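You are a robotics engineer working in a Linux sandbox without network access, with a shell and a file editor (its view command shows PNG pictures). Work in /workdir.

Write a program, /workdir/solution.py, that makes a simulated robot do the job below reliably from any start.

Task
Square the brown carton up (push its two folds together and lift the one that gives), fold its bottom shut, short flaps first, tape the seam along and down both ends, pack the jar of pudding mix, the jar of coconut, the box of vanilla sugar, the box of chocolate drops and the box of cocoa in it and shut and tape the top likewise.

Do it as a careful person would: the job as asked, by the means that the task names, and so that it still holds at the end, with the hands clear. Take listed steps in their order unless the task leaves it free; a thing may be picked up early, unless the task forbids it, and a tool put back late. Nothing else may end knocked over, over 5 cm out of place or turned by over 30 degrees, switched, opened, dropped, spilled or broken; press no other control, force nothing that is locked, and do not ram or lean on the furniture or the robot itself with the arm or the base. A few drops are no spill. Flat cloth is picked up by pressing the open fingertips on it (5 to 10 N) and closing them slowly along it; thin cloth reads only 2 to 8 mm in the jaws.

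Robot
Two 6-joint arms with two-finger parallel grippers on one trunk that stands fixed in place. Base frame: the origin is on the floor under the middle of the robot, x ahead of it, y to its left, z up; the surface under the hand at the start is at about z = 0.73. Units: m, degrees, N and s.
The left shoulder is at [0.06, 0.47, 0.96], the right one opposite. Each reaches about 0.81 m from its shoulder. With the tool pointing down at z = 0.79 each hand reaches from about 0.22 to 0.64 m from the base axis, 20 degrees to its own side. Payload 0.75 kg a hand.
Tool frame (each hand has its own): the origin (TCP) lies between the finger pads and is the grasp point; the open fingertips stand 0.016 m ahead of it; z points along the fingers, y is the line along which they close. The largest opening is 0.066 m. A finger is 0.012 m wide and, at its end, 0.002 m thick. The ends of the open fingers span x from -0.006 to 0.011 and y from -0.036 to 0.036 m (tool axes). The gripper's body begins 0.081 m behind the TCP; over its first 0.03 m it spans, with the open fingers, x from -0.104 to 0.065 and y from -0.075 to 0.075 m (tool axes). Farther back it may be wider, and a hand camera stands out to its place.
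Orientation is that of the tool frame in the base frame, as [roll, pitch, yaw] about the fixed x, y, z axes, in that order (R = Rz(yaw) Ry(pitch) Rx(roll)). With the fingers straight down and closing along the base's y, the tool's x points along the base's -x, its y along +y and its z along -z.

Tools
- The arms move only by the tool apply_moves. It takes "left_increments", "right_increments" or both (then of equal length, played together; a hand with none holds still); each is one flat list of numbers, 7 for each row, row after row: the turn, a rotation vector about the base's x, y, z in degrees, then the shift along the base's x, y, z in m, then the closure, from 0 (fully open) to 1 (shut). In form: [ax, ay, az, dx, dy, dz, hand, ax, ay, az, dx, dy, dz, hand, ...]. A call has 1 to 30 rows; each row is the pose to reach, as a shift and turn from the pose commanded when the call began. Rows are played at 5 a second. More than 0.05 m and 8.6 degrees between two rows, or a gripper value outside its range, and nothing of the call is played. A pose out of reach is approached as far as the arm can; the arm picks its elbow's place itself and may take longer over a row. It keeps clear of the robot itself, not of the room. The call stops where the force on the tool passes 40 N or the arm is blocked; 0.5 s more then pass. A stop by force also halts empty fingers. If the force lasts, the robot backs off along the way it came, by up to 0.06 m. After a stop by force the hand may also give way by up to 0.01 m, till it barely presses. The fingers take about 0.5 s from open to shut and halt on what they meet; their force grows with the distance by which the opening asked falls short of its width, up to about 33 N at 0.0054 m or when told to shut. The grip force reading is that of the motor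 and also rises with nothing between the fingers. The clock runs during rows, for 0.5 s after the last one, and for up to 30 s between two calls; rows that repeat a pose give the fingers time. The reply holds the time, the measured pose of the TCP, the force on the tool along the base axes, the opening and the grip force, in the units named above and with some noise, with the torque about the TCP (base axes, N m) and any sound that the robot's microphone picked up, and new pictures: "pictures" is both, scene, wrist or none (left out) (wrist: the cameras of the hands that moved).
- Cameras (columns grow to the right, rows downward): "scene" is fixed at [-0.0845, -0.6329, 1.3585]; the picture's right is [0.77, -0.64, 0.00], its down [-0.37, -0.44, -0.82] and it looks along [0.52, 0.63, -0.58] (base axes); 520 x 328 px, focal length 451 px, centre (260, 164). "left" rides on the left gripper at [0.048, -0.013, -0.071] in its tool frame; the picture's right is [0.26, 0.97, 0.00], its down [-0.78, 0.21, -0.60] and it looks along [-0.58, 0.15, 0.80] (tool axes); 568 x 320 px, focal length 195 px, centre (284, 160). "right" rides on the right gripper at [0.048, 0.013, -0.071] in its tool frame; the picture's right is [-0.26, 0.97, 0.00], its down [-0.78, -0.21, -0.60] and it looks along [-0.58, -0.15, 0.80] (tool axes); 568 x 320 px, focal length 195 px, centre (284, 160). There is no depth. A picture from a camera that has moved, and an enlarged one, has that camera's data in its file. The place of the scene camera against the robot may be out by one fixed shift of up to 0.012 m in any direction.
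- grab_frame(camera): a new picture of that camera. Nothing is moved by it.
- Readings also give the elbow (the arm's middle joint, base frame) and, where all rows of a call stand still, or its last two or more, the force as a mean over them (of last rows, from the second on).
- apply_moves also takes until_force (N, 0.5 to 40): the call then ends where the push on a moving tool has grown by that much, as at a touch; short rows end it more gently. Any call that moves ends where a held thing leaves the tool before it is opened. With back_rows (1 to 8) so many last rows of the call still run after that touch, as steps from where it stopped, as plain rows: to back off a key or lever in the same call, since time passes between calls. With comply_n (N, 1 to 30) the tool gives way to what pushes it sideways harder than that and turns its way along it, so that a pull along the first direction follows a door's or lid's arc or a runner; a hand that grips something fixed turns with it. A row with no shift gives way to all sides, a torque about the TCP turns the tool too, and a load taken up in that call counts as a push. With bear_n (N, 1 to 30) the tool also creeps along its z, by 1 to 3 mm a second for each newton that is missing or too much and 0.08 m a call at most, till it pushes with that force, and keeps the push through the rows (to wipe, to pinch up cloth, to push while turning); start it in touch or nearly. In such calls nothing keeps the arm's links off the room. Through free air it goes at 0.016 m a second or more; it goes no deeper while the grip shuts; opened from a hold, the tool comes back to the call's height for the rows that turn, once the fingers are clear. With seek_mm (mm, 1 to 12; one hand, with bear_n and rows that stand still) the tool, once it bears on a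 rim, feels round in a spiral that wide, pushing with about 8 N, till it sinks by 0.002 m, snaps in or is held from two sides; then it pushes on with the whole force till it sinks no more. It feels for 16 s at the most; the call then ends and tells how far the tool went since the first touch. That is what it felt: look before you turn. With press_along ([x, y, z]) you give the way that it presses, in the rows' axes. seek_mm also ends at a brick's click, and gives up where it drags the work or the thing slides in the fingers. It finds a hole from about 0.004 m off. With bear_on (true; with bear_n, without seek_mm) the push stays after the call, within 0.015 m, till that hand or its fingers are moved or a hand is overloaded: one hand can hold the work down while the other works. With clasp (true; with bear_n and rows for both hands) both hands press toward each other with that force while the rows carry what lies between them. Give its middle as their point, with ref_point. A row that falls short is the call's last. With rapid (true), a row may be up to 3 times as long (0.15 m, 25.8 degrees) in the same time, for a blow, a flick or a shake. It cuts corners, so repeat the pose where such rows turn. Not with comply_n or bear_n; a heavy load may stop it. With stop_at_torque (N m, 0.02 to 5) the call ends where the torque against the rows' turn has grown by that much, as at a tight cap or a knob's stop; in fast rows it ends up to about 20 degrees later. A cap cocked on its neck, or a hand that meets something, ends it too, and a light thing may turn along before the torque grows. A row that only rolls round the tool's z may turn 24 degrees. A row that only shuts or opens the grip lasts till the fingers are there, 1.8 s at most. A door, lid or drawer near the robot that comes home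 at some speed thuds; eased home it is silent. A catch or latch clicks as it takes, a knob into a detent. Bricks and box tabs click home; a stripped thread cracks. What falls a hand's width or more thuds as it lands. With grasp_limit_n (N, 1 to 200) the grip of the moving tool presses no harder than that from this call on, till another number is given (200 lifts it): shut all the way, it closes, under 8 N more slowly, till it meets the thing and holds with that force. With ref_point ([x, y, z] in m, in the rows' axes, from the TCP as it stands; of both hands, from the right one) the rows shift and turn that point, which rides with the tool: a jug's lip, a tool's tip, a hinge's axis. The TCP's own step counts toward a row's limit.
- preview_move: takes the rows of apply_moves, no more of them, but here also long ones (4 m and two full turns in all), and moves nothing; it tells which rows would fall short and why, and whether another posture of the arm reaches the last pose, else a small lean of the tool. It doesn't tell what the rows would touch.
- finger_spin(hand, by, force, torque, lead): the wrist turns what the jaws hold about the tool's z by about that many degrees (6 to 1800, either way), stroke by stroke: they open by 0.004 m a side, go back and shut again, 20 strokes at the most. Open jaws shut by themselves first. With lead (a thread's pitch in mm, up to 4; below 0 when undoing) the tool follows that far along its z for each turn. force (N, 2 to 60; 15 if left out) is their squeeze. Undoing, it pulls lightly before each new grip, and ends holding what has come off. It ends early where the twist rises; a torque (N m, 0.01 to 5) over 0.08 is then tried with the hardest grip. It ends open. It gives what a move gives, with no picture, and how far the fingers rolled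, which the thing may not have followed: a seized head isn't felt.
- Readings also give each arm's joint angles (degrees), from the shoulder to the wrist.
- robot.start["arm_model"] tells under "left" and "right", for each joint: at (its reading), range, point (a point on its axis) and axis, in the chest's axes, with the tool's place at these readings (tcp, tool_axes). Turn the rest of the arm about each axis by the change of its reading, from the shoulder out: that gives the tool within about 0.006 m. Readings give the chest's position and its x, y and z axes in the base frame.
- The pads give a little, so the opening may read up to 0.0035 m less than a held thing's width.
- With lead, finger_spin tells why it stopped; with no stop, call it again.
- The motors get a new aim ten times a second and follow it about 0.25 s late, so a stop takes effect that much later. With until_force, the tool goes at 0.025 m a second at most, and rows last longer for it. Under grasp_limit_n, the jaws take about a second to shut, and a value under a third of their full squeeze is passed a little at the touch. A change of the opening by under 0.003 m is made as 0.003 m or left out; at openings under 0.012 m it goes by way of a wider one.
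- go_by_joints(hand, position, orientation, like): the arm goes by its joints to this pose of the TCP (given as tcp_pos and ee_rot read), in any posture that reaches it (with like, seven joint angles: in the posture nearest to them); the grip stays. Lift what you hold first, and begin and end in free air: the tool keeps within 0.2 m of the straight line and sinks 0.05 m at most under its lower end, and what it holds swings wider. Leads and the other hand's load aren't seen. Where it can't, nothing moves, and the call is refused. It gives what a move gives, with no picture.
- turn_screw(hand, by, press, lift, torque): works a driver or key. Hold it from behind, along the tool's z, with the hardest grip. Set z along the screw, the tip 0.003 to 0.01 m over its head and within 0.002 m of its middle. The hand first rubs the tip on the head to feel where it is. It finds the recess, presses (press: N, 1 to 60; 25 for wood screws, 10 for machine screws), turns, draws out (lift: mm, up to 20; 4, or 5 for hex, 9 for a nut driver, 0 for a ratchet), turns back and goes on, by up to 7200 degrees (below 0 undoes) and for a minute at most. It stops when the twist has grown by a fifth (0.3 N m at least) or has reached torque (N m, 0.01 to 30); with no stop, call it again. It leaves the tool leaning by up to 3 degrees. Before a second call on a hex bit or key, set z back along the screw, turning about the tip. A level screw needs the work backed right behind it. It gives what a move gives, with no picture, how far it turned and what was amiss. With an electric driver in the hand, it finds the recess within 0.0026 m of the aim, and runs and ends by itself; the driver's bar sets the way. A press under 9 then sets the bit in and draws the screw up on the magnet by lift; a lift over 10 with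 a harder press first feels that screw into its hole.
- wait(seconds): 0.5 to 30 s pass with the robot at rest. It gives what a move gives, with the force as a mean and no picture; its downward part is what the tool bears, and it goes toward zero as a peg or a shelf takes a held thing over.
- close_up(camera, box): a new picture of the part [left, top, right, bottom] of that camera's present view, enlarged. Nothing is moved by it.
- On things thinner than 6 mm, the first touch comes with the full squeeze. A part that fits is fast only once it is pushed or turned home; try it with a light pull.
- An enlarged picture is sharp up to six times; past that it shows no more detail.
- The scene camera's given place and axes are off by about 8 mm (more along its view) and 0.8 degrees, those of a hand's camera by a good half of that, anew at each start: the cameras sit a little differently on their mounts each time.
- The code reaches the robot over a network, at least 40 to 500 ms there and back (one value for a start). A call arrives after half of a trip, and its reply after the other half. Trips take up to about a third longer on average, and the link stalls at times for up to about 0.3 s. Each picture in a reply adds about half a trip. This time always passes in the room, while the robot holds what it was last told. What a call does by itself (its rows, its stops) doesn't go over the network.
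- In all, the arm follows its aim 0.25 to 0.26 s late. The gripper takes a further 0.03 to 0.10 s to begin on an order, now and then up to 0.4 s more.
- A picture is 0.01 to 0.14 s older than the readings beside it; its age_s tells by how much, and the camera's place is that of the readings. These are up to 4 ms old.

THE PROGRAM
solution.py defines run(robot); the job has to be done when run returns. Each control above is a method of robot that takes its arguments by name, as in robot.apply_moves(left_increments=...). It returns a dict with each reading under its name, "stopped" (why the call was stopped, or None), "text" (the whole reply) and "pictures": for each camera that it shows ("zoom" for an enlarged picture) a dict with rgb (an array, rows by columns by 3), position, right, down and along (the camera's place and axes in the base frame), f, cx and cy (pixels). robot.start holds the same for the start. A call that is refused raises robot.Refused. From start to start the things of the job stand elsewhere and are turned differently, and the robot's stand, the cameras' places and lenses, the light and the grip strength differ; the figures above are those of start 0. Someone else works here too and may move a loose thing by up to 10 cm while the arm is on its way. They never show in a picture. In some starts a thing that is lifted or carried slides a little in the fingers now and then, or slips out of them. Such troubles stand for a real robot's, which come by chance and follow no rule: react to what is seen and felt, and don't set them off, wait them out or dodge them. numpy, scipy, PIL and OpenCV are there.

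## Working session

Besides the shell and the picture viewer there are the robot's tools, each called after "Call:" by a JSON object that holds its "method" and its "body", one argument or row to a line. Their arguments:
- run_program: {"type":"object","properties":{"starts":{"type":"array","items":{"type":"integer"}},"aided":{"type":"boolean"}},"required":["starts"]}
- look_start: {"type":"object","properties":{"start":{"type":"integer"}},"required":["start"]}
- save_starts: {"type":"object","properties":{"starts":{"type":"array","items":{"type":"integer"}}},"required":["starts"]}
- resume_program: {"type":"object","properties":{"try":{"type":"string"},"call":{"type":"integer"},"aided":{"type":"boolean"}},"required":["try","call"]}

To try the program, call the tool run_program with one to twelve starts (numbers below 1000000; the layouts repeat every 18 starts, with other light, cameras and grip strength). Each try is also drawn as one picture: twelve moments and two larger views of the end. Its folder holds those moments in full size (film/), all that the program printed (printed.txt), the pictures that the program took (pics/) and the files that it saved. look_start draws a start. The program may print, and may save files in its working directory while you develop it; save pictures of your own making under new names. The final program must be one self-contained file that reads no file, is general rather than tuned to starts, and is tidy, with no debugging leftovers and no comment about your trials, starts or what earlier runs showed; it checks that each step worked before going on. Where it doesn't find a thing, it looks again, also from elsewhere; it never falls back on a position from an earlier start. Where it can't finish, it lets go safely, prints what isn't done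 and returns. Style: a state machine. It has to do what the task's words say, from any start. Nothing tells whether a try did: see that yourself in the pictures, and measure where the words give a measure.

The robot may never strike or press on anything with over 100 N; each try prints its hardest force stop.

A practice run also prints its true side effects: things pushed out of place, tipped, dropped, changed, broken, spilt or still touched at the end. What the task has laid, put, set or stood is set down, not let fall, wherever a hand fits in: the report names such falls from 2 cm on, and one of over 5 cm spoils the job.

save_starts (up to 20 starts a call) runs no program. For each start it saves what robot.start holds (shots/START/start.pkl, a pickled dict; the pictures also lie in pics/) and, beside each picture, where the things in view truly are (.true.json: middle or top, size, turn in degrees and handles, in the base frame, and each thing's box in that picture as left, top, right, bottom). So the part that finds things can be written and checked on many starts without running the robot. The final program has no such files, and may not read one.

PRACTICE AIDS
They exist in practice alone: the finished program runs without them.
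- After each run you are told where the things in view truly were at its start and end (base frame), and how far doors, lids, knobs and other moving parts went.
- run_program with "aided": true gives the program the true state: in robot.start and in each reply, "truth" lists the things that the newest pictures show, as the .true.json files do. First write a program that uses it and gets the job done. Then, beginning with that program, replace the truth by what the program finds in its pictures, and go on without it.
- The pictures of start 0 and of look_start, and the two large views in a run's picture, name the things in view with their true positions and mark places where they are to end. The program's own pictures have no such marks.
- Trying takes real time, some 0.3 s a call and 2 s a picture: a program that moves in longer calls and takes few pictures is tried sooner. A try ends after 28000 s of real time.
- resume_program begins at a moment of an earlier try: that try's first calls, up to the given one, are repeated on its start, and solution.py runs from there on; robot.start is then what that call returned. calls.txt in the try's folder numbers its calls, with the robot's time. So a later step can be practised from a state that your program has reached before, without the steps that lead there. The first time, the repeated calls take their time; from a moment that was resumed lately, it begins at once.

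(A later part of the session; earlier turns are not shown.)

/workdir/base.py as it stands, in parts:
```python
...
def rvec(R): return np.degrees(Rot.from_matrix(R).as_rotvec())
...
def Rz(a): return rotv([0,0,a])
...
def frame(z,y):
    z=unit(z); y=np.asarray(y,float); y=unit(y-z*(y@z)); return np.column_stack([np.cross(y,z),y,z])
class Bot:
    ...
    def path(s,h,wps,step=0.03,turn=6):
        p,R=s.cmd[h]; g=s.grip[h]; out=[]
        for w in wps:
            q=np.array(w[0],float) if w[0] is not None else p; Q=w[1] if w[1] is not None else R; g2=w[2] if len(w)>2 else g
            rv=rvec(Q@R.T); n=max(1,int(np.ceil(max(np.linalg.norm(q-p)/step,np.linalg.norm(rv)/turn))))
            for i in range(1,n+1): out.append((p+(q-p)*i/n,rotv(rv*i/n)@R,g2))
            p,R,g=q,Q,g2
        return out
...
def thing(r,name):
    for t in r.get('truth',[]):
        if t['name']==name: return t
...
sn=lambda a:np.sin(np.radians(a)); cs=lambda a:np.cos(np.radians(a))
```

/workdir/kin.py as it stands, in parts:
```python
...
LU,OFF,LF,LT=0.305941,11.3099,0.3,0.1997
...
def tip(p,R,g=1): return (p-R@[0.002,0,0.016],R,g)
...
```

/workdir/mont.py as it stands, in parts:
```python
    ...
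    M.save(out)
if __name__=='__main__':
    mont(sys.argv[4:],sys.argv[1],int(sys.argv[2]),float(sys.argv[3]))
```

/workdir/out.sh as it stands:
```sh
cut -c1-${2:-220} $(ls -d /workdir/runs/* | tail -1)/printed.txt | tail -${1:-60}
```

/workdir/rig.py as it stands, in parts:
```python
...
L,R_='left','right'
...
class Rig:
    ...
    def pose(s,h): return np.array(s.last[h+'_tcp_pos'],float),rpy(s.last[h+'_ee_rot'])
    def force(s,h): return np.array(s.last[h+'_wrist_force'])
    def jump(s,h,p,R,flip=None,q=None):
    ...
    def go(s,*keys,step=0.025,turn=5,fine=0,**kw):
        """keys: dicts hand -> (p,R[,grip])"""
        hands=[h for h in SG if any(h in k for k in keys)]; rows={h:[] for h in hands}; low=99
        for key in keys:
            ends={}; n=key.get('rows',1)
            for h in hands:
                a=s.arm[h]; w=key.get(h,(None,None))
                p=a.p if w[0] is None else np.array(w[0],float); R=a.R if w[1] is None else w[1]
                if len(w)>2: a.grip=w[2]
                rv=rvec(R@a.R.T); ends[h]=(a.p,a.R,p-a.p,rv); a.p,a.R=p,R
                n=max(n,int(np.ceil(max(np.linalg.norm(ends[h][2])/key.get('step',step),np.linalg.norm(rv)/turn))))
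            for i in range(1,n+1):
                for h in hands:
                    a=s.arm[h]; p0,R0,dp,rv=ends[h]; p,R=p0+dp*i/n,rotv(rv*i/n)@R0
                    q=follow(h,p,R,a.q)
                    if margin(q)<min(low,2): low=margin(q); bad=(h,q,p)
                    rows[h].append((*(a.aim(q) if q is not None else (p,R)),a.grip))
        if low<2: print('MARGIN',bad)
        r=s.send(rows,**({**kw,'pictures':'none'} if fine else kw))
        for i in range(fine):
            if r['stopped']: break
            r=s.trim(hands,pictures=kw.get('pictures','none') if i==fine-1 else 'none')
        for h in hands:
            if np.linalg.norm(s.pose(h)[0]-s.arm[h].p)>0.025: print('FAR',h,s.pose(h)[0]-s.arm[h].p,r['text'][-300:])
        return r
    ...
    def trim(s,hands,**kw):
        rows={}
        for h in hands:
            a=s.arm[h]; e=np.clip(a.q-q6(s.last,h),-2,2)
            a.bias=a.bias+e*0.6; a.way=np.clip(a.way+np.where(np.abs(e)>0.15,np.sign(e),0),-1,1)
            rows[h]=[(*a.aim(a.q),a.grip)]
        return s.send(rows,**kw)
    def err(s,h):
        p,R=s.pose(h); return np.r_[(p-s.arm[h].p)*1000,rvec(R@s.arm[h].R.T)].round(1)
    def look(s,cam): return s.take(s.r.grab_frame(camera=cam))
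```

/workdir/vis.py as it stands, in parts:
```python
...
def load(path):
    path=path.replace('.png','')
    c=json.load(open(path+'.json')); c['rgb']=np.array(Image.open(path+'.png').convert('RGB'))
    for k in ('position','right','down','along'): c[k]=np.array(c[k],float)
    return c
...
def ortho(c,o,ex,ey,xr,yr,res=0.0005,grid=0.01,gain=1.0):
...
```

View /workdir/view/a.png

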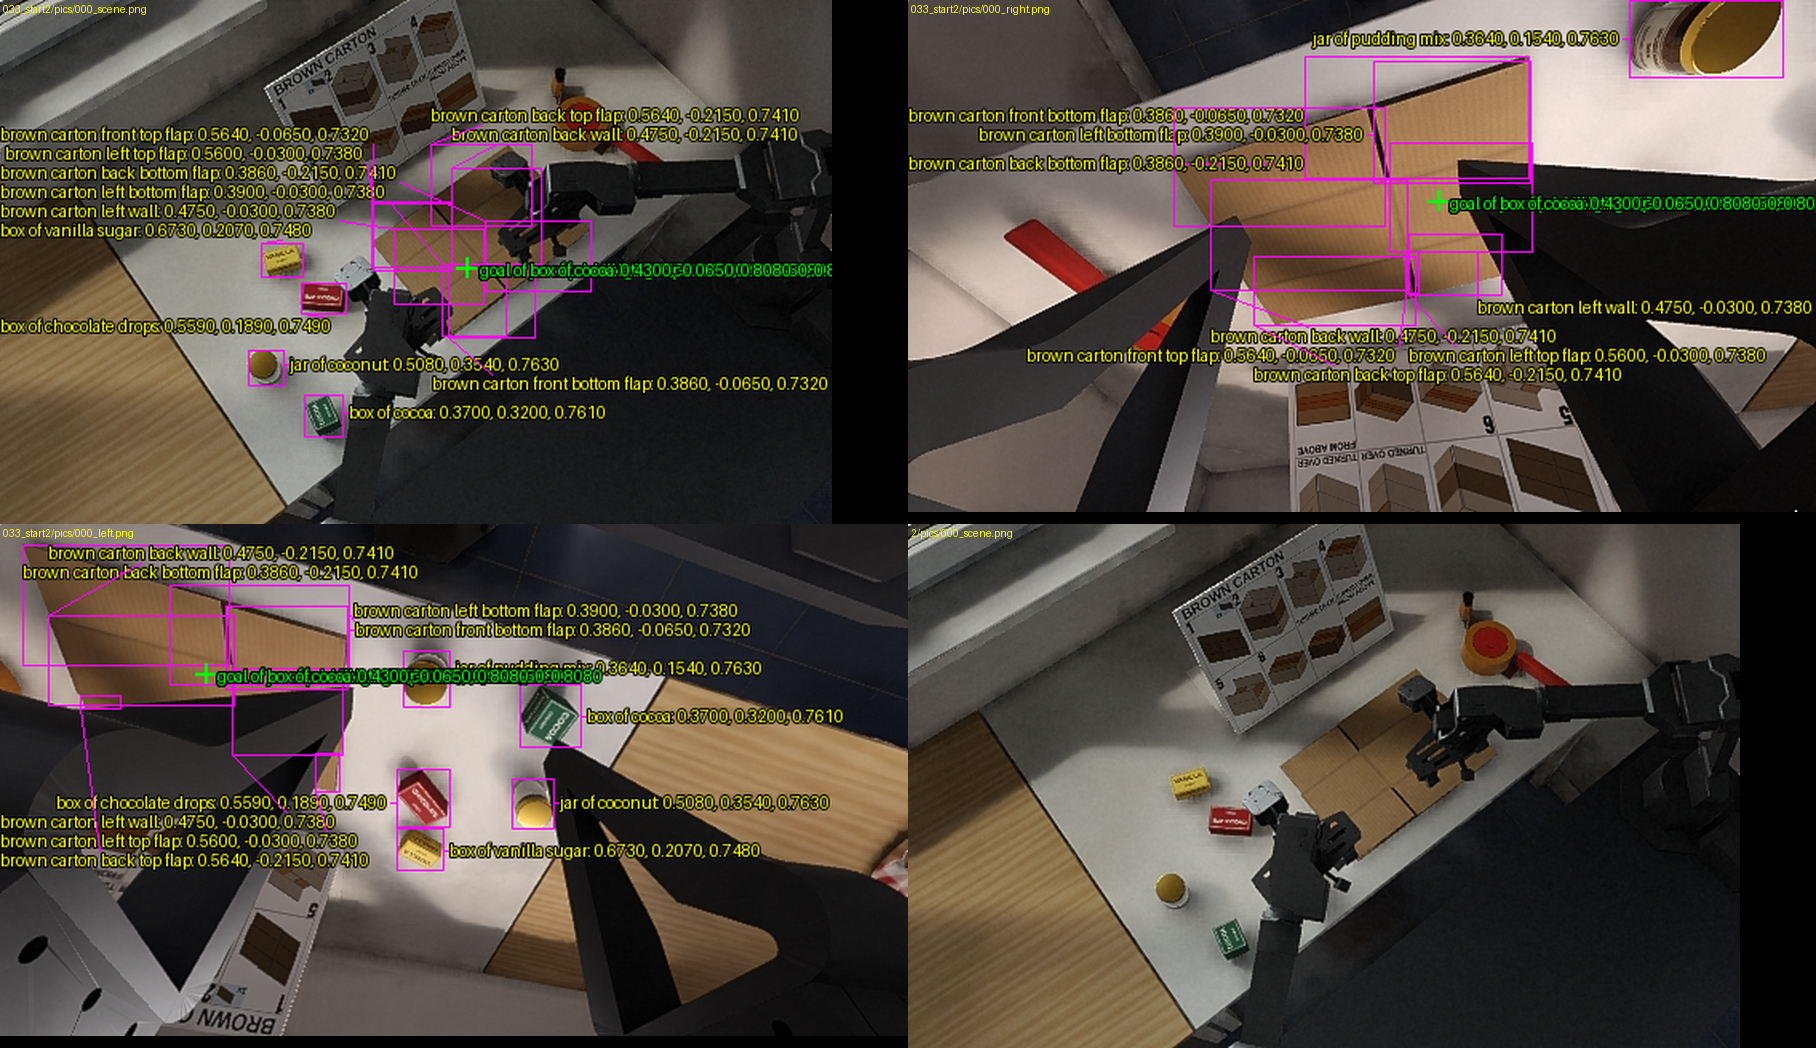

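```bash
cd /workdir; cat > solution.py <<'EOF'
import sys; sys.path.insert(0,'/workdir')
from rig import *
def run(robot):
    b=Rig(robot); r=robot.start
    def fr(r):
        t=thing(r,'brown carton inside'); G=Rz(t['yaw']+90); return np.array([*t['top'][:2],0.73])+0.045*G[:,0],*G.T
    def ang(r):
        w=thing(r,'brown carton left wall')
        return w['now'] if w else 180-thing(r,'brown carton back wall')['now']
    C,u,v,z=fr(r)
    RL=frame(-v*sn(40)-z*cs(40),v); RR=frame(v*sn(27)-z*cs(27),v)
    b.jump(L,*tip(C+v*0.13+z*0.1,RL)[:2]); b.jump(R_,*tip(C-v*0.28+z*0.1,RR)[:2])
    for hr in (0.007,0.005,0.009,0.003):
        C,u,v,z=fr(b.look('scene'))
        pl=C+v*0.125; pr=C-v*0.278
        b.go({L:tip(pl+z*0.015,RL),R_:tip(pr+z*0.015,RR)},{L:tip(pl-z*0.007,RL),R_:tip(pr-z*0.005,RR),'step':0.005})
        z0=b.pose(R_)[0][2]; zl=b.pose(L)[0][2]; dz=z0-tip(pr,RR)[0][2]
        pr=pr+z*(hr+dz)
        b.go({L:tip(pl-v*0.014-z*0.007,RL),R_:tip(pr+v*0.008,RR),'step':0.004},fine=0)
        b.trim([R_]); 
        b.go({R_:tip(pr+v*0.018,RR)},step=0.003); z1=b.pose(R_)[0][2]
        print('h',hr,'dz',round(dz,4),'real',round(z1-z0,4),b.force(L),b.force(R_))
        for d in np.arange(0.024,0.09,0.004):
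            r=b.go({R_:tip(pr+v*d,RR),L:tip(pl-v*(0.014+(d-0.02)*0.3)-z*0.007,RL)})
            print('  ',round(d,3),b.force(L),b.force(R_),'zR',round(b.pose(R_)[0][2]-z0,4),'zL',round(b.pose(L)[0][2]-zl,4),b.err(L)[:3],b.err(R_)[:3])
            if r['stopped'] or np.linalg.norm(b.force(L))>34 or np.linalg.norm(b.force(R_))>34: break
        r=b.look('scene'); print('  ang',ang(r))
        b.go({R_:tip(pr+v*(d+0.001)+z*0.02,RR)},step=0.003); r=b.look('scene')
        print('   lift',b.force(L),b.force(R_),ang(r))
        if 4<ang(r): break
        b.go({R_:tip(pr+v*0.02,RR),L:tip(pl-v*0.012,RL)},{R_:tip(pr,RR),L:tip(pl+z*0.005,RL)},{R_:tip(pr+z*0.02,RR),L:tip(pl+z*0.02,RL)},step=0.006)
EOF
```

```text
(no output)
```

Call:
{"method": "run_program", "body": {
  "starts": [2],
  "aided": true
}}

```text
start 2: the program ran to its end; ended at 104 s after 99 calls; force stops 0; side effects: none; picture: runs/034_start2/film.png
truly, at the start (base frame, m): jar of pudding mix middle [0.364, 0.154, 0.763], turned 10.0 degrees; brown carton inside top [0.43, -0.065, 0.808], turned -90.0 degrees; jar of coconut middle [0.508, 0.354, 0.763], turned 98.0 degrees; box of vanilla sugar middle [0.673, 0.207, 0.748], turned -110.0 degrees; box of chocolate drops middle [0.559, 0.189, 0.749], turned 48.0 degrees; box of cocoa middle [0.37, 0.32, 0.761], turned -13.0 degrees; brown carton front bottom flap middle [0.386, -0.065, 0.732], turned to 0.0 degrees (shut 90.0, open 0.0); brown carton left bottom flap middle [0.39, -0.03, 0.738], turned to 0.0 degrees (shut 90.0, open 0.0); brown carton back bottom flap middle [0.386, -0.215, 0.741], turned to 0.0 degrees (shut 90.0, open 0.0); brown carton left wall middle [0.475, -0.03, 0.738], turned to 2.0 degrees (shut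 90.0, open 0.0); brown carton back wall middle [0.475, -0.215, 0.741], turned to 178.0 degrees (shut 90.0, open 0.0); brown carton left top flap middle [0.56, -0.03, 0.738], turned to 0.0 degrees (shut 90.0, open 0.0); brown carton front top flap middle [0.564, -0.065, 0.732], turned to 0.0 degrees (shut 90.0, open 0.0); brown carton back top flap middle [0.564, -0.215, 0.741], turned to 0.0 degrees (shut 90.0, open 0.0)
truly, at the end (base frame, m): jar of pudding mix middle [0.364, 0.154, 0.763], turned 10.0 degrees; brown carton inside top [0.429, -0.083, 0.808], turned -92.0 degrees; jar of coconut middle [0.508, 0.354, 0.763], turned 98.0 degrees; box of vanilla sugar middle [0.673, 0.207, 0.748], turned -110.0 degrees; box of chocolate drops middle [0.559, 0.189, 0.749], turned 48.0 degrees; box of cocoa middle [0.37, 0.32, 0.761], turned -13.0 degrees; brown carton left wall middle [0.475, -0.05, 0.738], turned to 2.0 degrees (shut 90.0, open 0.0); red tape gun middle [0.512, -0.48, 0.759], turned 9.0 degrees; brown carton left top flap middle [0.56, -0.053, 0.738], turned to 0.0 degrees (shut 90.0, open 0.0); brown carton right wall middle [0.466, -0.27, 0.734], turned to 2.0 degrees (shut 90.0, open 0.0); brown carton left bottom flap middle [0.39, -0.046, 0.738], turned to 0.0 degrees (shut 90.0, open 0.0); brown carton front top flap middle [0.563, -0.089, 0.732], turned to 0.1 degrees (shut 90.0, open 0.0); brown carton back wall middle [0.468, -0.235, 0.741], turned to 178.0 degrees (shut 90.0, open 0.0); brown carton front bottom flap middle [0.385, -0.081, 0.732], turned to 0.0 degrees (shut 90.0, open 0.0); brown carton back top flap middle [0.556, -0.238, 0.741], turned to 0.0 degrees (shut 90.0, open 0.0); brown carton back bottom flap middle [0.379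, -0.231, 0.741], turned to 0.0 degrees (shut 90.0, open 0.0)
truly, parts that move: brown carton front bottom flap turns from 90 (shut) to 0 (open) degrees: 0 at the start, 0 to 0 on the way, 0 at the end; brown carton left bottom flap turns from 90 (shut) to 0 (open) degrees: 0 at the start, 0 to 0 on the way, 0 at the end; brown carton back bottom flap turns from 90 (shut) to 0 (open) degrees: 0 at the start, 0 to 0 on the way, 0 at the end; brown carton left wall turns from 90 (shut) to 0 (open) degrees: 2 at the start, 2 to 2 on the way, 2 at the end; brown carton back wall turns from 90 (shut) to 0 (open) degrees: 178 at the start, 178 to 178 on the way, 178 at the end; brown carton left top flap turns from 90 (shut) to 0 (open) degrees: 0 at the start, 0 to 0 on the way, 0 at the end; brown carton front top flap turns from 90 (shut) to 0 (open) degrees: 0 at the start, 0 to 0.1 on the way, 0.1 at the end; brown carton back top flap turns from 90 (shut) to 0 (open) degrees: 0 at the start, 0 to 0 on the way, 0 at the end
zR 0.0126 zL -0.0003 [ 0.6  4.4 -2.7] [2.2 0.7 3.6]
   0.084 [-13.5  11.7   6.1] [-11.1  -4.1   5.7] zR 0.0124 zL -0.0001 [ 0.9  3.1 -2.5] [2.3 0.9 3.4]
   0.088 [-14.   13.8   7.2] [-11.6  -3.9   7.3] zR 0.0124 zL -0.0004 [ 1.   3.2 -2.8] [ 2.7 -0.4  3.4]
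  ang 2.0
   lift [-10.8  11.    6.3] [13.3  3.7 -9.1] 2.0
h 0.003 dz 0.0006 real 0.0044 [-10.7   8.6   5.1] [-1.8 -2.  -4.3]
   0.024 [-14.3  10.2   6.2] [-1.  -1.4 -3.5] zR 0.0048 zL -0.0009 [-1.1  1.6 -2.2] [ 1.3 -1.5  1.8]
   0.028 [-13.6  13.3   7.1] [ 1.8 -5.  -1. ] zR 0.0044 zL -0.0014 [-0.1  3.2 -2.7] [ 2.3 -4.7  1.4]
   0.032 [-13.6  14.8   7.9] [-5.  -7.5  0.6] zR 0.0042 zL -0.0016 [ 2.2  4.8 -2.9] [ 2.4 -7.6  1.2]
   0.036 [-13.   16.2   9. ] [-3.4 -9.8 -0.2] zR 0.004 zL -0.0016 [ 3.6  7.2 -2.9] [  3.1 -10.    1. ]
   0.04 [-14.4  19.7   9.6] [-13.3 -10.3   3.7] zR 0.0045 zL -0.0013 [ 6.2 10.3 -2.6] [  3.9 -12.1   1.5]
   0.044 [-15.5  20.7   9.3] [-10.1 -14.7   6. ] zR 0.0041 zL -0.0015 [ 8.7 12.3 -2.8] [  4.4 -15.1   1.1]
   0.048 [-15.4  23.   10.3] [-12.1 -16.3   5.8] zR 0.004 zL -0.0015 [10.5 13.8 -2.8] [  4.5 -18.3   1. ]
   0.052 [-14.2  22.2  12.1] [-13.9 -19.6   6.8] zR 0.0038 zL -0.0014 [11.6 15.8 -2.7] [  5.4 -21.    0.8]
   0.056 [-13.9  25.1  11.6] [-15.1 -21.6   8.1] zR 0.0039 zL -0.0015 [13.2 18.1 -2.8] [  6.  -23.9   0.9]
FAR left [ 0.0152  0.02   -0.0028] .8, 40.7, 41.8, -26.6]
right_elbow: [0.2859, -0.457, 1.1661]
left joints allow a turn about the tool's z of: [180.0, -170.0]
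right joints allow a turn about the tool's z of: [200.0, -150.0]
chest position: [-0.0003, -0.0, 0.9599]
chest axes: [[1.0, 0.0, 0.0003], [0.0, 1.0, 0.0], [-0.0003, 0.0, 1.0]]
FAR right [ 0.0064 -0.0266  0.0007] .8, 40.7, 41.8, -26.6]
right_elbow: [0.2859, -0.457, 1.1661]
left joints allow a turn about the tool's z of: [180.0, -170.0]
right joints allow a turn about the tool's z of: [200.0, -150.0]
chest position: [-0.0003, -0.0, 0.9599]
chest axes: [[1.0, 0.0, 0.0003], [0.0, 1.0, 0.0], [-0.0003, 0.0, 1.0]]
   0.06 [-15.7  27.4  13.2] [-11.  -25.5   9.1] zR 0.0037 zL -0.0015 [15.2 20.  -2.8] [  6.4 -26.6   0.7]
  ang 2.0
FAR right [ 0.0025 -0.0262 -0.005 ] ight_grasp_force: 25.4
right_joint angles: [3.6, 34.4, 0.0, 105.9, 38.2, 43.9, -23.8]
right_elbow: [0.2779, -0.4561, 1.1742]
right joints allow a turn about the tool's z of: [190.0, -150.0]
chest position: [-0.0002, -0.0, 0.9599]
chest axes: [[1.0, 0.0, 0.0002], [0.0, 1.0, 0.0], [-0.0002, 0.0, 1.0]]
   lift [-11.6  26.1  11.6] [ 10.5 -20.6 -10. ] 2.0
```

```bash
cd /workdir; sed -i "s/print('FAR',h,s.pose(h)\[0\]-s.arm\[h\].p,r\['text'\]\[-300:\])/print('FAR',h,s.pose(h)[0]-s.arm[h].p)/" rig.py; sh out.sh 200 130 | grep -v -e elbow -e chest -e allow -e 'joint ang' | awk 'NR<=42' | awk 'NR%2==1 || /ang|lift|^h/'
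```

```text
h 0.007 dz 0.0079 real 0.0058 [-8.1  6.4  4.8] [-3.1 -1.1 -2.3]
   0.028 [-12.3   8.6   6.8] [-10.5  -1.5   1.6] zR 0.0069 zL -0.0017 [ 1.7  0.8 -2.1] [ 1.   0.1 -0.1]
   0.036 [-11.6   7.8   5. ] [-10.6  -2.3   3.9] zR 0.0077 zL -0.0018 [ 1.1  1.  -2.2] [0.  0.9 0.7]
   0.044 [-8.9  7.   5. ] [-10.1  -3.5   5.1] zR 0.0093 zL -0.0018 [ 0.8  1.9 -2.2] [0.7 0.2 2.3]
   0.052 [-12.4   8.6   6.2] [-11.6  -3.    5. ] zR 0.0095 zL -0.0019 [ 2.1  1.9 -2.3] [1.4 0.7 2.5]
   0.06 [-10.5   8.7   7.5] [-12.3  -3.    6.1] zR 0.0102 zL -0.0019 [ 2.   1.6 -2.3] [2.1 0.4 3.2]
   0.068 [-10.9  11.    6.5] [-12.5  -3.8   6.2] zR 0.0094 zL -0.0019 [ 2.1  1.8 -2.3] [ 1.3 -0.6  2.4]
   0.076 [-11.   10.7   7. ] [-12.1  -4.6   4.8] zR 0.0096 zL -0.0018 [ 2.4  2.2 -2.2] [2.4 0.5 2.6]
   0.084 [-12.2  10.1   7. ] [-10.6  -3.8   5.4] zR 0.0096 zL -0.0018 [ 1.7  2.3 -2.2] [1.9 0.9 2.6]
  ang 2.0
   lift [-11.1   8.9   5.4] [ 3.3  1.6 -8.8] 2.0
h 0.005 dz 0.0072 real 0.0057 [-10.5   6.9   5.2] [-4.9 -1.2 -3.3]
   0.028 [-10.7  10.3   6. ] [-8.6 -1.1  0.7] zR 0.0071 zL -0.0006 [ 0.1  0.5 -2.3] [2.2 0.4 2.1]
   0.036 [-11.8  10.1   6.6] [-11.7  -1.1   3.8] zR 0.0076 zL -0.0003 [ 1.   1.6 -2. ] [2.8 0.4 2.6]
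   0.044 [-11.5   9.9   4.9] [-12.3  -2.3   7.6] zR 0.0079 zL -0.0007 [ 0.6  1.5 -2.4] [2.2 0.4 2.9]
   0.052 [-13.2  10.8   7.2] [-10.8  -1.9   5.3] zR 0.0085 zL -0.0006 [ 1.7  1.  -2.3] [2.2 1.  3.5]
   0.06 [-7.9  7.8  7.1] [-11.2  -3.5   6.1] zR 0.0084 zL -0.0006 [ 1.9  3.  -2.3] [2.6 1.1 3.4]
   0.068 [-12.5  10.5   6.2] [-8.7 -2.5  5.1] zR 0.0082 zL -0.0009 [ 0.9  2.8 -2.6] [1.  2.  3.2]
   0.076 [-10.7  11.7   8.2] [-12.2  -2.8   5.8] zR 0.0091 zL -0.0008 [ 1.   3.5 -2.5] [0.6 1.7 4.1]
   0.084 [-13.4  11.5   6.2] [-11.6  -3.2   5.9] zR 0.009 zL -0.0008 [ 0.5  2.2 -2.5] [0.7 2.1 4. ]
  ang 2.0
   lift [-11.2   8.9   4.9] [10.9  2.5 -9. ] 2.0
h 0.009 dz -0.0004 real 0.0116 [-10.6   9.4   7.1] [-2.1 -2.  -2.6]
```

View /workdir/runs/034_start2/film.png

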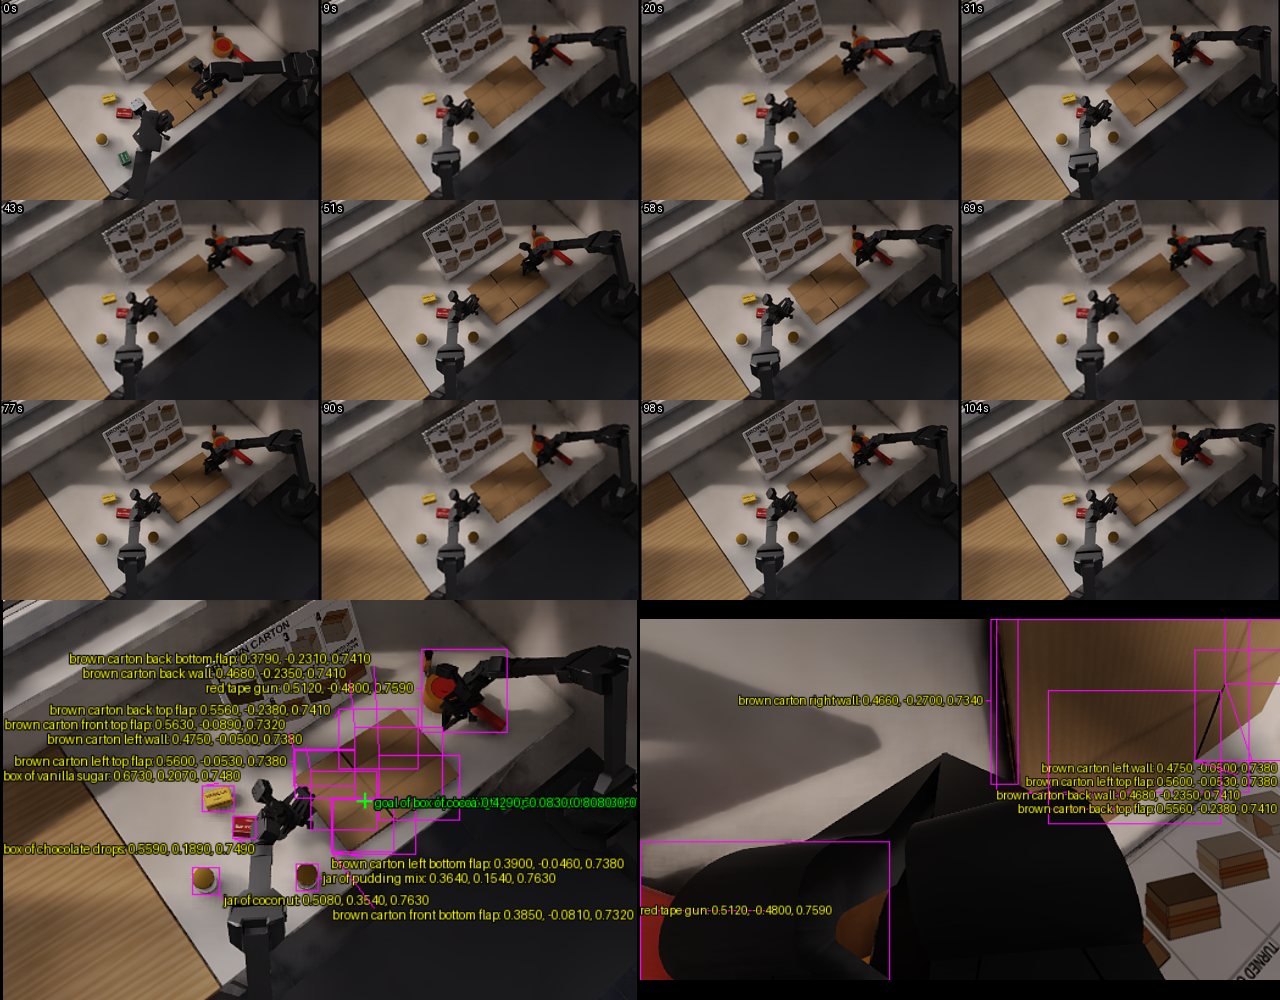

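```bash
cd /workdir; cat > lay.py <<'EOF'
import json,glob,numpy as np,cv2,pickle
from vis import *
from base import *
def truth(s):
    T={}
    for f in glob.glob(f'shots/{s}/pics/*.true.json'):
        d=json.load(open(f))
        for t in (d if isinstance(d,list) else d.get('things',d)): T[t['name']]=t
    return T
if __name__=='__main__':
    ims=[]
    for s in range(18):
        T=truth(s); c=load(f'shots/{s}/pics/000_scene')
        im=np.array(ortho(c,[0,0,0.73],[0,-1,0],[1,0,0],(-0.55,0.85),(0.05,0.95),res=0.0035,grid=0))
        im=np.clip(im*(150/np.percentile(im,80)),0,255).astype(np.uint8)
        for x in np.arange(0.1,1,0.1): cv2.line(im,(0,int((0.95-x)/0.0035)),(6,int((0.95-x)/0.0035)),(255,255,0))
        for y in (-0.47,0,0.47): cv2.circle(im,(int((0.55-y)/0.0035),int((0.95-0.06)/0.0035)),3,(0,255,255),-1)
        cv2.circle(im,(int((0.55-0)/0.0035),int((0.95-0.4)/0.0035)),2,(0,255,0),-1)
        cv2.putText(im,str(s),(8,16),0,0.6,(255,255,0),2); ims.append(im)
        t=T['brown carton inside']; G=Rz(t['yaw']+90); C=np.array([*t['top'][:2],0])+0.045*G[:,0]
        g=T.get('red tape gun'); lf=[v for k,v in T.items() if 'leaflet' in k]
        print(s,C[:2].round(3),t['yaw']+90,'gun',g and (g['centre'][:2],g['yaw']),'leaf',lf and (lf[0]['centre'][:2],lf[0].get('yaw'),lf[0].get('size')))
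    ims+= [ims[0]*0]*2
    Image.fromarray(np.vstack([np.hstack(ims[i:i+4]) for i in range(0,20,4)])).save('view/a.png')
EOF
python3 lay.py
```

```text
0 [ 0.425 -0.115] 0.0 gun None leaf []
1 [ 0.349 -0.221] 14.0 gun None leaf ([0.728, -0.344], -97.0, [0.42, 0.193, 0.265])
2 [ 0.475 -0.065] 0.0 gun None leaf []
3 [ 0.295 -0.153] 2.0 gun None leaf ([0.637, -0.24], -91.0, [0.42, 0.193, 0.265])
4 [ 0.397 -0.267] -4.0 gun None leaf ([0.704, -0.29], -90.0, [0.42, 0.193, 0.265])
5 [ 0.364 -0.14 ] 4.0 gun None leaf []
6 [ 0.478 -0.081] 10.0 gun None leaf []
7 [ 0.42  -0.304] -27.0 gun ([0.558, -0.69], 13.0) leaf []
8 [ 0.388 -0.12 ] -4.0 gun ([0.436, -0.532], -9.0) leaf []
9 [ 0.488 -0.117] -13.0 gun None leaf []
10 [ 0.32  -0.133] 16.0 gun ([0.426, -0.463], 10.0) leaf []
11 [ 0.473 -0.099] 9.0 gun None leaf []
12 [ 0.399 -0.211] -13.0 gun ([0.494, -0.615], 17.0) leaf []
13 [ 0.357 -0.221] 25.0 gun None leaf []
14 [ 0.375 -0.265] 0.0 gun ([0.404, -0.681], 10.0) leaf []
15 [ 0.411 -0.166] 5.0 gun None leaf ([0.797, -0.151], -103.0, [0.42, 0.193, 0.265])
16 [ 0.367 -0.149] 16.0 gun None leaf []
17 [ 0.355 -0.101] 21.0 gun None leaf []
```

View /workdir/view/a.png

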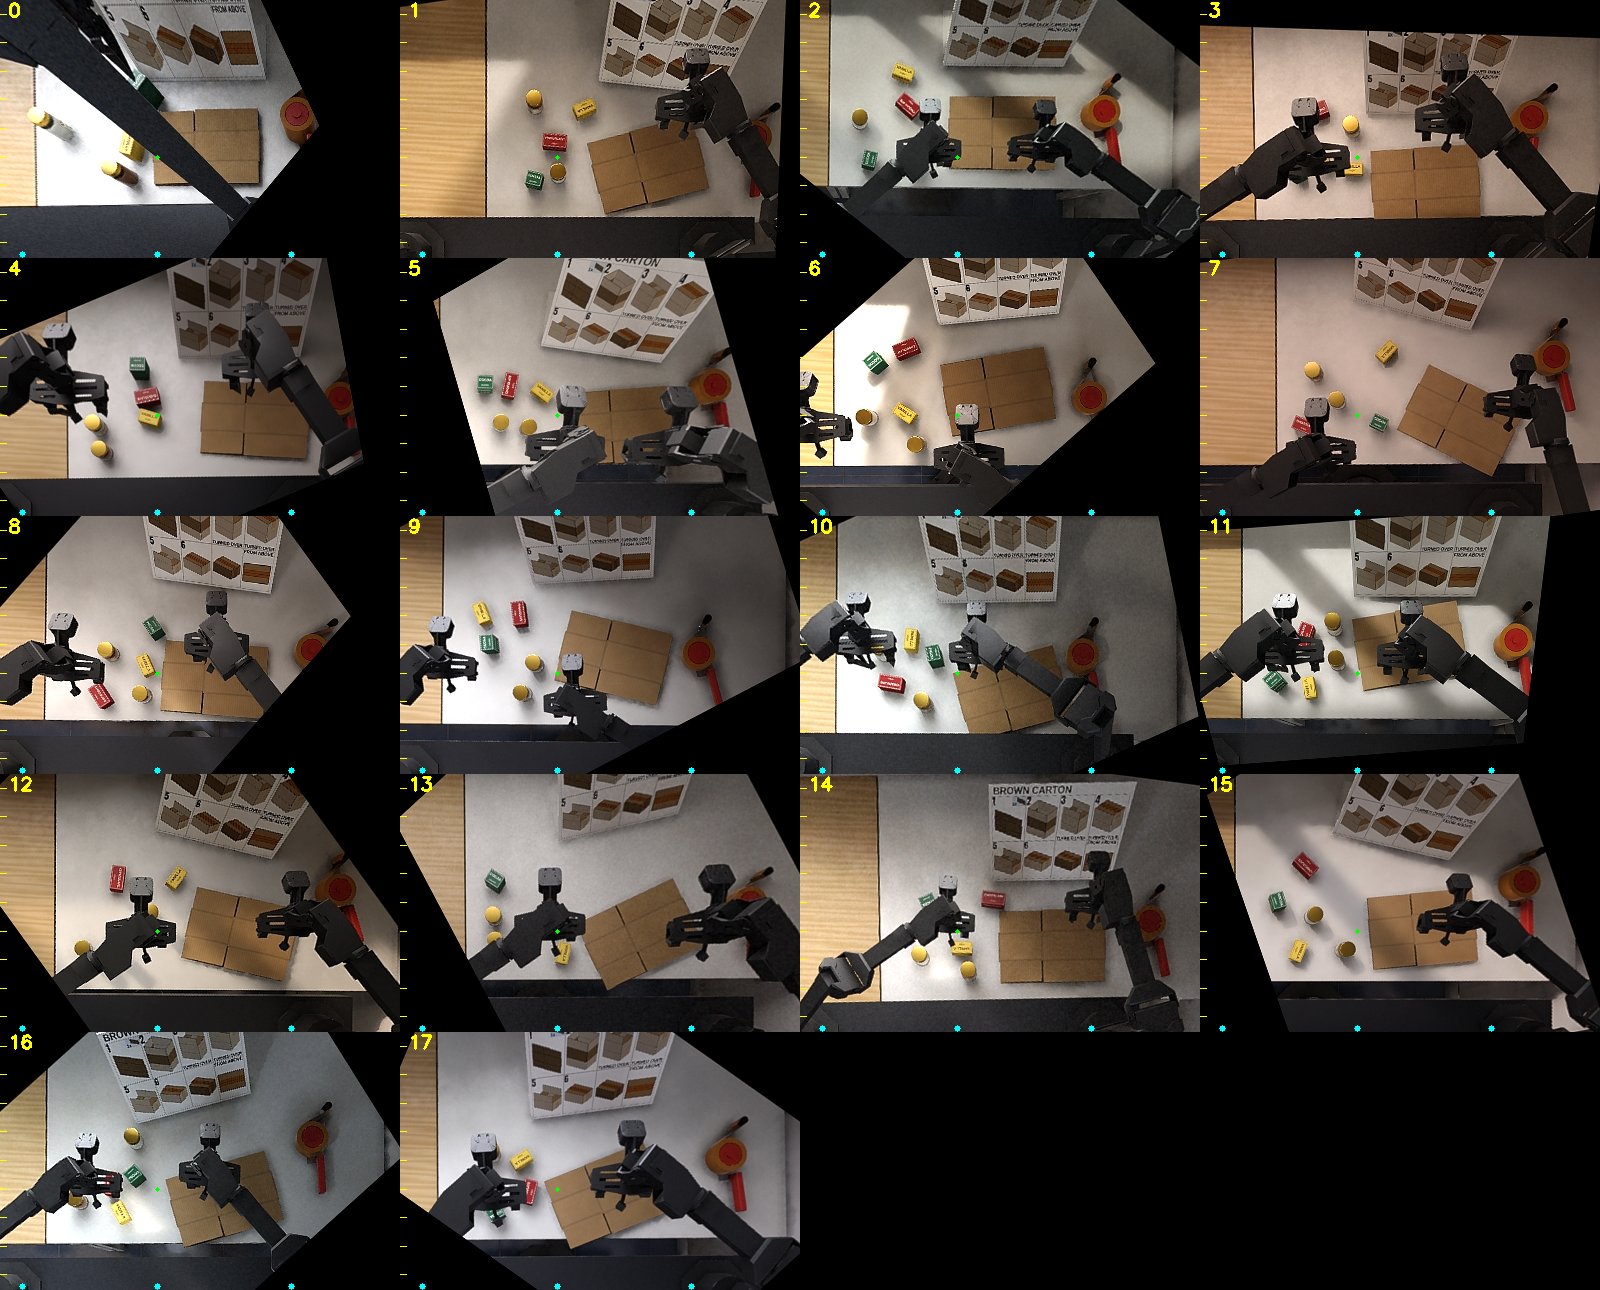

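```bash
cd /workdir; cat >> base.py <<'EOF'
def angs(r):
    o={}
    for t in r.get('truth',[]):
        if 'now' in t and 'carton' in t['name']:
            w=t['name'].split()[2:]; o[w[0][0]+('w' if w[1]=='wall' else w[1][0].upper())]=t['now']
    if 'bw' in o: o['w']=round(180-o.pop('bw'),1)
    for k in ('lw','rw'):
        if k in o: o['w']=o.pop(k)
    return ' '.join(f'{k}={v}' for k,v in sorted(o.items()) if abs(v)>0.25 or k=='w')
EOF
cat > solution.py <<'EOF'
import sys; sys.path.insert(0,'/workdir')
from rig import *
def edge(p,R): return (p-R@[0.002,-0.002,0.016],R,1)
def run(robot):
    b=Rig(robot); r=robot.start
    def fr(r):
        t=thing(r,'brown carton inside'); G=Rz(t['yaw']+90); return np.array([*t['top'][:2],0.73])+0.045*G[:,0],*G.T
    C,u,v,z=fr(r)
    P=lambda a,c,h: C+a*u+c*v+h*z
    def rep(tag):
        r=b.look('scene'); w=thing(r,'brown carton left wall') or {}
        print(tag,angs(r),'lw',w.get('centre'),'FL',b.force(L),'FR',b.force(R_),b.err(L)[:3],b.err(R_)[:3])
    az=Rz(-50)@[1,0,0]
    RL=frame(az*cs(50)-z*sn(50),-az); RR=frame(u*cs(42)-z*sn(42),-u)
    b.jump(L,*tip(P(-0.02,0.03,0.08),RL)[:2]); b.jump(R_,*tip(P(-0.14,-0.15,0.08),RR)[:2])
    b.go({L:tip(P(-0.02,0.03,0.02),RL),R_:edge(P(-0.14,-0.15,0.02),RR)},{L:tip(P(-0.02,0.03,-0.004),RL),R_:edge(P(-0.14,-0.15,0.0),RR),'step':0.006})
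    rep('down')
    b.go({R_:edge(P(-0.115,-0.15,0.002),RR)},step=0.005); rep('hook')
    b.go({R_:edge(P(-0.113,-0.15,0.02),RR)},{R_:edge(P(-0.106,-0.15,0.035),RR)},step=0.005); rep('lift')
    b.go({R_:edge(P(-0.095,-0.15,0.012),RR)},{R_:edge(P(-0.095,-0.15,-0.012),RR)},step=0.005); rep('pin')
    b.look('right')
    b.go({L:tip(P(-0.02,0.03,0.09),RL)},step=0.01); rep('free')
    b.look('left')
EOF
```

```text
(no output)
```

Call:
{"method": "run_program", "body": {
  "starts": [2],
  "aided": true
}}

```text
start 2: the program ran to its end; ended at 17 s after 14 calls; force stops 1, the hardest at 40 N; side effects: carton back bottom is still touched; picture: runs/035_start2/film.png
truly, at the start (base frame, m): jar of pudding mix middle [0.364, 0.154, 0.763], turned 10.0 degrees; brown carton inside top [0.43, -0.065, 0.808], turned -90.0 degrees; jar of coconut middle [0.508, 0.354, 0.763], turned 98.0 degrees; box of vanilla sugar middle [0.673, 0.207, 0.748], turned -110.0 degrees; box of chocolate drops middle [0.559, 0.189, 0.749], turned 48.0 degrees; box of cocoa middle [0.37, 0.32, 0.761], turned -13.0 degrees; brown carton front bottom flap middle [0.386, -0.065, 0.732], turned to 0.0 degrees (shut 90.0, open 0.0); brown carton left bottom flap middle [0.39, -0.03, 0.738], turned to 0.0 degrees (shut 90.0, open 0.0); brown carton back bottom flap middle [0.386, -0.215, 0.741], turned to 0.0 degrees (shut 90.0, open 0.0); brown carton left wall middle [0.475, -0.03, 0.738], turned to 2.0 degrees (shut 90.0, open 0.0); brown carton back wall middle [0.475, -0.215, 0.741], turned to 178.0 degrees (shut 90.0, open 0.0); brown carton left top flap middle [0.56, -0.03, 0.738], turned to 0.0 degrees (shut 90.0, open 0.0); brown carton front top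 flap middle [0.564, -0.065, 0.732], turned to 0.0 degrees (shut 90.0, open 0.0); brown carton back top flap middle [0.564, -0.215, 0.741], turned to 0.0 degrees (shut 90.0, open 0.0)
truly, at the end (base frame, m): jar of pudding mix middle [0.364, 0.154, 0.763], turned 10.0 degrees; brown carton inside top [0.437, -0.07, 0.808], turned -86.0 degrees; jar of coconut middle [0.508, 0.354, 0.763], turned 98.0 degrees; box of vanilla sugar middle [0.673, 0.207, 0.748], turned -110.0 degrees; box of chocolate drops middle [0.559, 0.189, 0.749], turned 48.0 degrees; box of cocoa middle [0.37, 0.32, 0.761], turned -13.0 degrees; brown carton back bottom flap middle [0.404, -0.223, 0.741], turned to 0.5 degrees (shut 90.0, open 0.0); brown carton right bottom flap middle [0.41, -0.257, 0.734], turned to -0.1 degrees (shut 90.0, open 0.0); brown carton left wall middle [0.479, -0.032, 0.738], turned to 2.0 degrees (shut 90.0, open 0.0); brown carton back wall middle [0.493, -0.216, 0.741], turned to 178.0 degrees (shut 90.0, open 0.0); brown carton left bottom flap middle [0.395, -0.038, 0.738], turned to 0.0 degrees (shut 90.0, open 0.0); brown carton front bottom flap middle [0.393, -0.073, 0.732], turned to 0.1 degrees (shut 90.0, open 0.0); brown carton left top flap middle [0.564, -0.026, 0.738], turned to 0.0 degrees (shut 90.0, open 0.0); brown carton front top flap middle [0.57, -0.06, 0.732], turned to 0.1 degrees (shut 90.0, open 0.0); brown carton back top flap middle [0.581, -0.21, 0.741], turned to 0.0 degrees (shut 90.0, open 0.0); red tape gun middle [0.504, -0.481, 0.759], turned 10.0 degrees
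truly, parts that move: brown carton front bottom flap turns from 90 (shut) to 0 (open) degrees: 0 at the start, 0 to 0.1 on the way, 0.1 at the end; brown carton left bottom flap turns from 90 (shut) to 0 (open) degrees: 0 at the start, 0 to 0 on the way, 0 at the end; brown carton back bottom flap turns from 90 (shut) to 0 (open) degrees: 0 at the start, -0.6 to 0.6 on the way, 0.5 at the end; brown carton left wall turns from 90 (shut) to 0 (open) degrees: 2 at the start, 2 to 2 on the way, 2 at the end; brown carton back wall turns from 90 (shut) to 0 (open) degrees: 178 at the start, 178 to 178 on the way, 178 at the end; brown carton left top flap turns from 90 (shut) to 0 (open) degrees: 0 at the start, 0 to 0 on the way, 0 at the end; brown carton front top flap turns from 90 (shut) to 0 (open) degrees: 0 at the start, 0 to 0.1 on the way, 0.1 at the end; brown carton back top flap turns from 90 (shut) to 0 (open) degrees: 0 at the start, 0 to 0 on the way, 0 at the end
SHORT : row 6 (row 6: the arm would meet the robot's body; short by 0.004 m and 0.0 degrees)
left joints allow a turn about the tool's z of: [280.0, -80.0]
right join
STOP short
down w=2.0 lw [0.476, -0.031, 0.738] FL [-7.  11.8  8.9] FR [-1.1 -6.1  7.7] [0. 0. 0.] [0. 0. 0.]
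hook bB=0.5 w=2.0 lw [0.478, -0.031, 0.738] FL [-5.   9.5  6.6] FR [-6.9 -7.4  8.9] [ 0.5 -0.6  0.1] [2.3 6.  1.7]
lift bB=-0.6 w=2.0 lw [0.479, -0.032, 0.738] FL [-3.3  7.2  5.8] FR [  0.2   3.  -10.7] [ 1.  -1.1  0.1] [ 1.8  2.4 -0.4]
STOP stopped in row 11 (right hand): the force on the tool passed its limit at 40 N (the readings are from after the stop); the commanded pose is now the m
pin bB=0.6 w=2.0 lw [0.479, -0.032, 0.738] FL [-3.8  5.6  0.5] FR [-0.2  2.1  0.6] [ 1.2 -1.1  0. ] [0. 0. 0.]
free bB=0.5 w=2.0 lw [0.479, -0.032, 0.738] FL [ 0.4  0.9 -7.4] FR [ 1.4  3.1 -2.3] [ 2.6 -4.   3.5] [-0.1  0.   0.3]
```

```bash
cd /workdir; cat > solution.py <<'EOF'
import sys,re; sys.path.insert(0,'/workdir')
from rig import *
def run(robot):
    b=Rig(robot); r=robot.start; z=Z; first=True
    b.jump(L,[0.35,0.4,1.0],DOWN)
    for y in (-0.2,):
      for el in (90,60,50,42,20,0):
        for azd in (0,30,60):
          for roll in (0,90,-90):
            if el==90 and azd: continue
            az=Rz(azd)@[1,0,0]; R=frame(az*cs(el)-z*sn(el),-az*sn(el)-z*cs(el))@Rz(roll)
            h=0.735 if el>30 else 0.81
            p0,R0=b.arm[R_].sent; rows=[]
            pts=[np.array([0.46,y,0.93])]+[np.array([x,y,h]) for x in np.arange(0.46,0.175,-0.01)]
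            for p in pts: rows+=[*rvec(R@R0.T),*(tip(p,R)[0]-p0),1]
            t=robot.preview_move(right_increments=[float(x) for x in rows])['text']
            if first: print(t[:700]); first=False
            m=re.search(r"row (\d+): ([^;]*);",t)
            k=int(m.group(1))-1 if m else None
            print(y,el,azd,roll,m and (round(pts[k][0],2),m.group(2)[:40]), m and (tip(pts[k],R)[0]-R[:,2]*LT).round(3))
EOF
```

```text
(no output)
```

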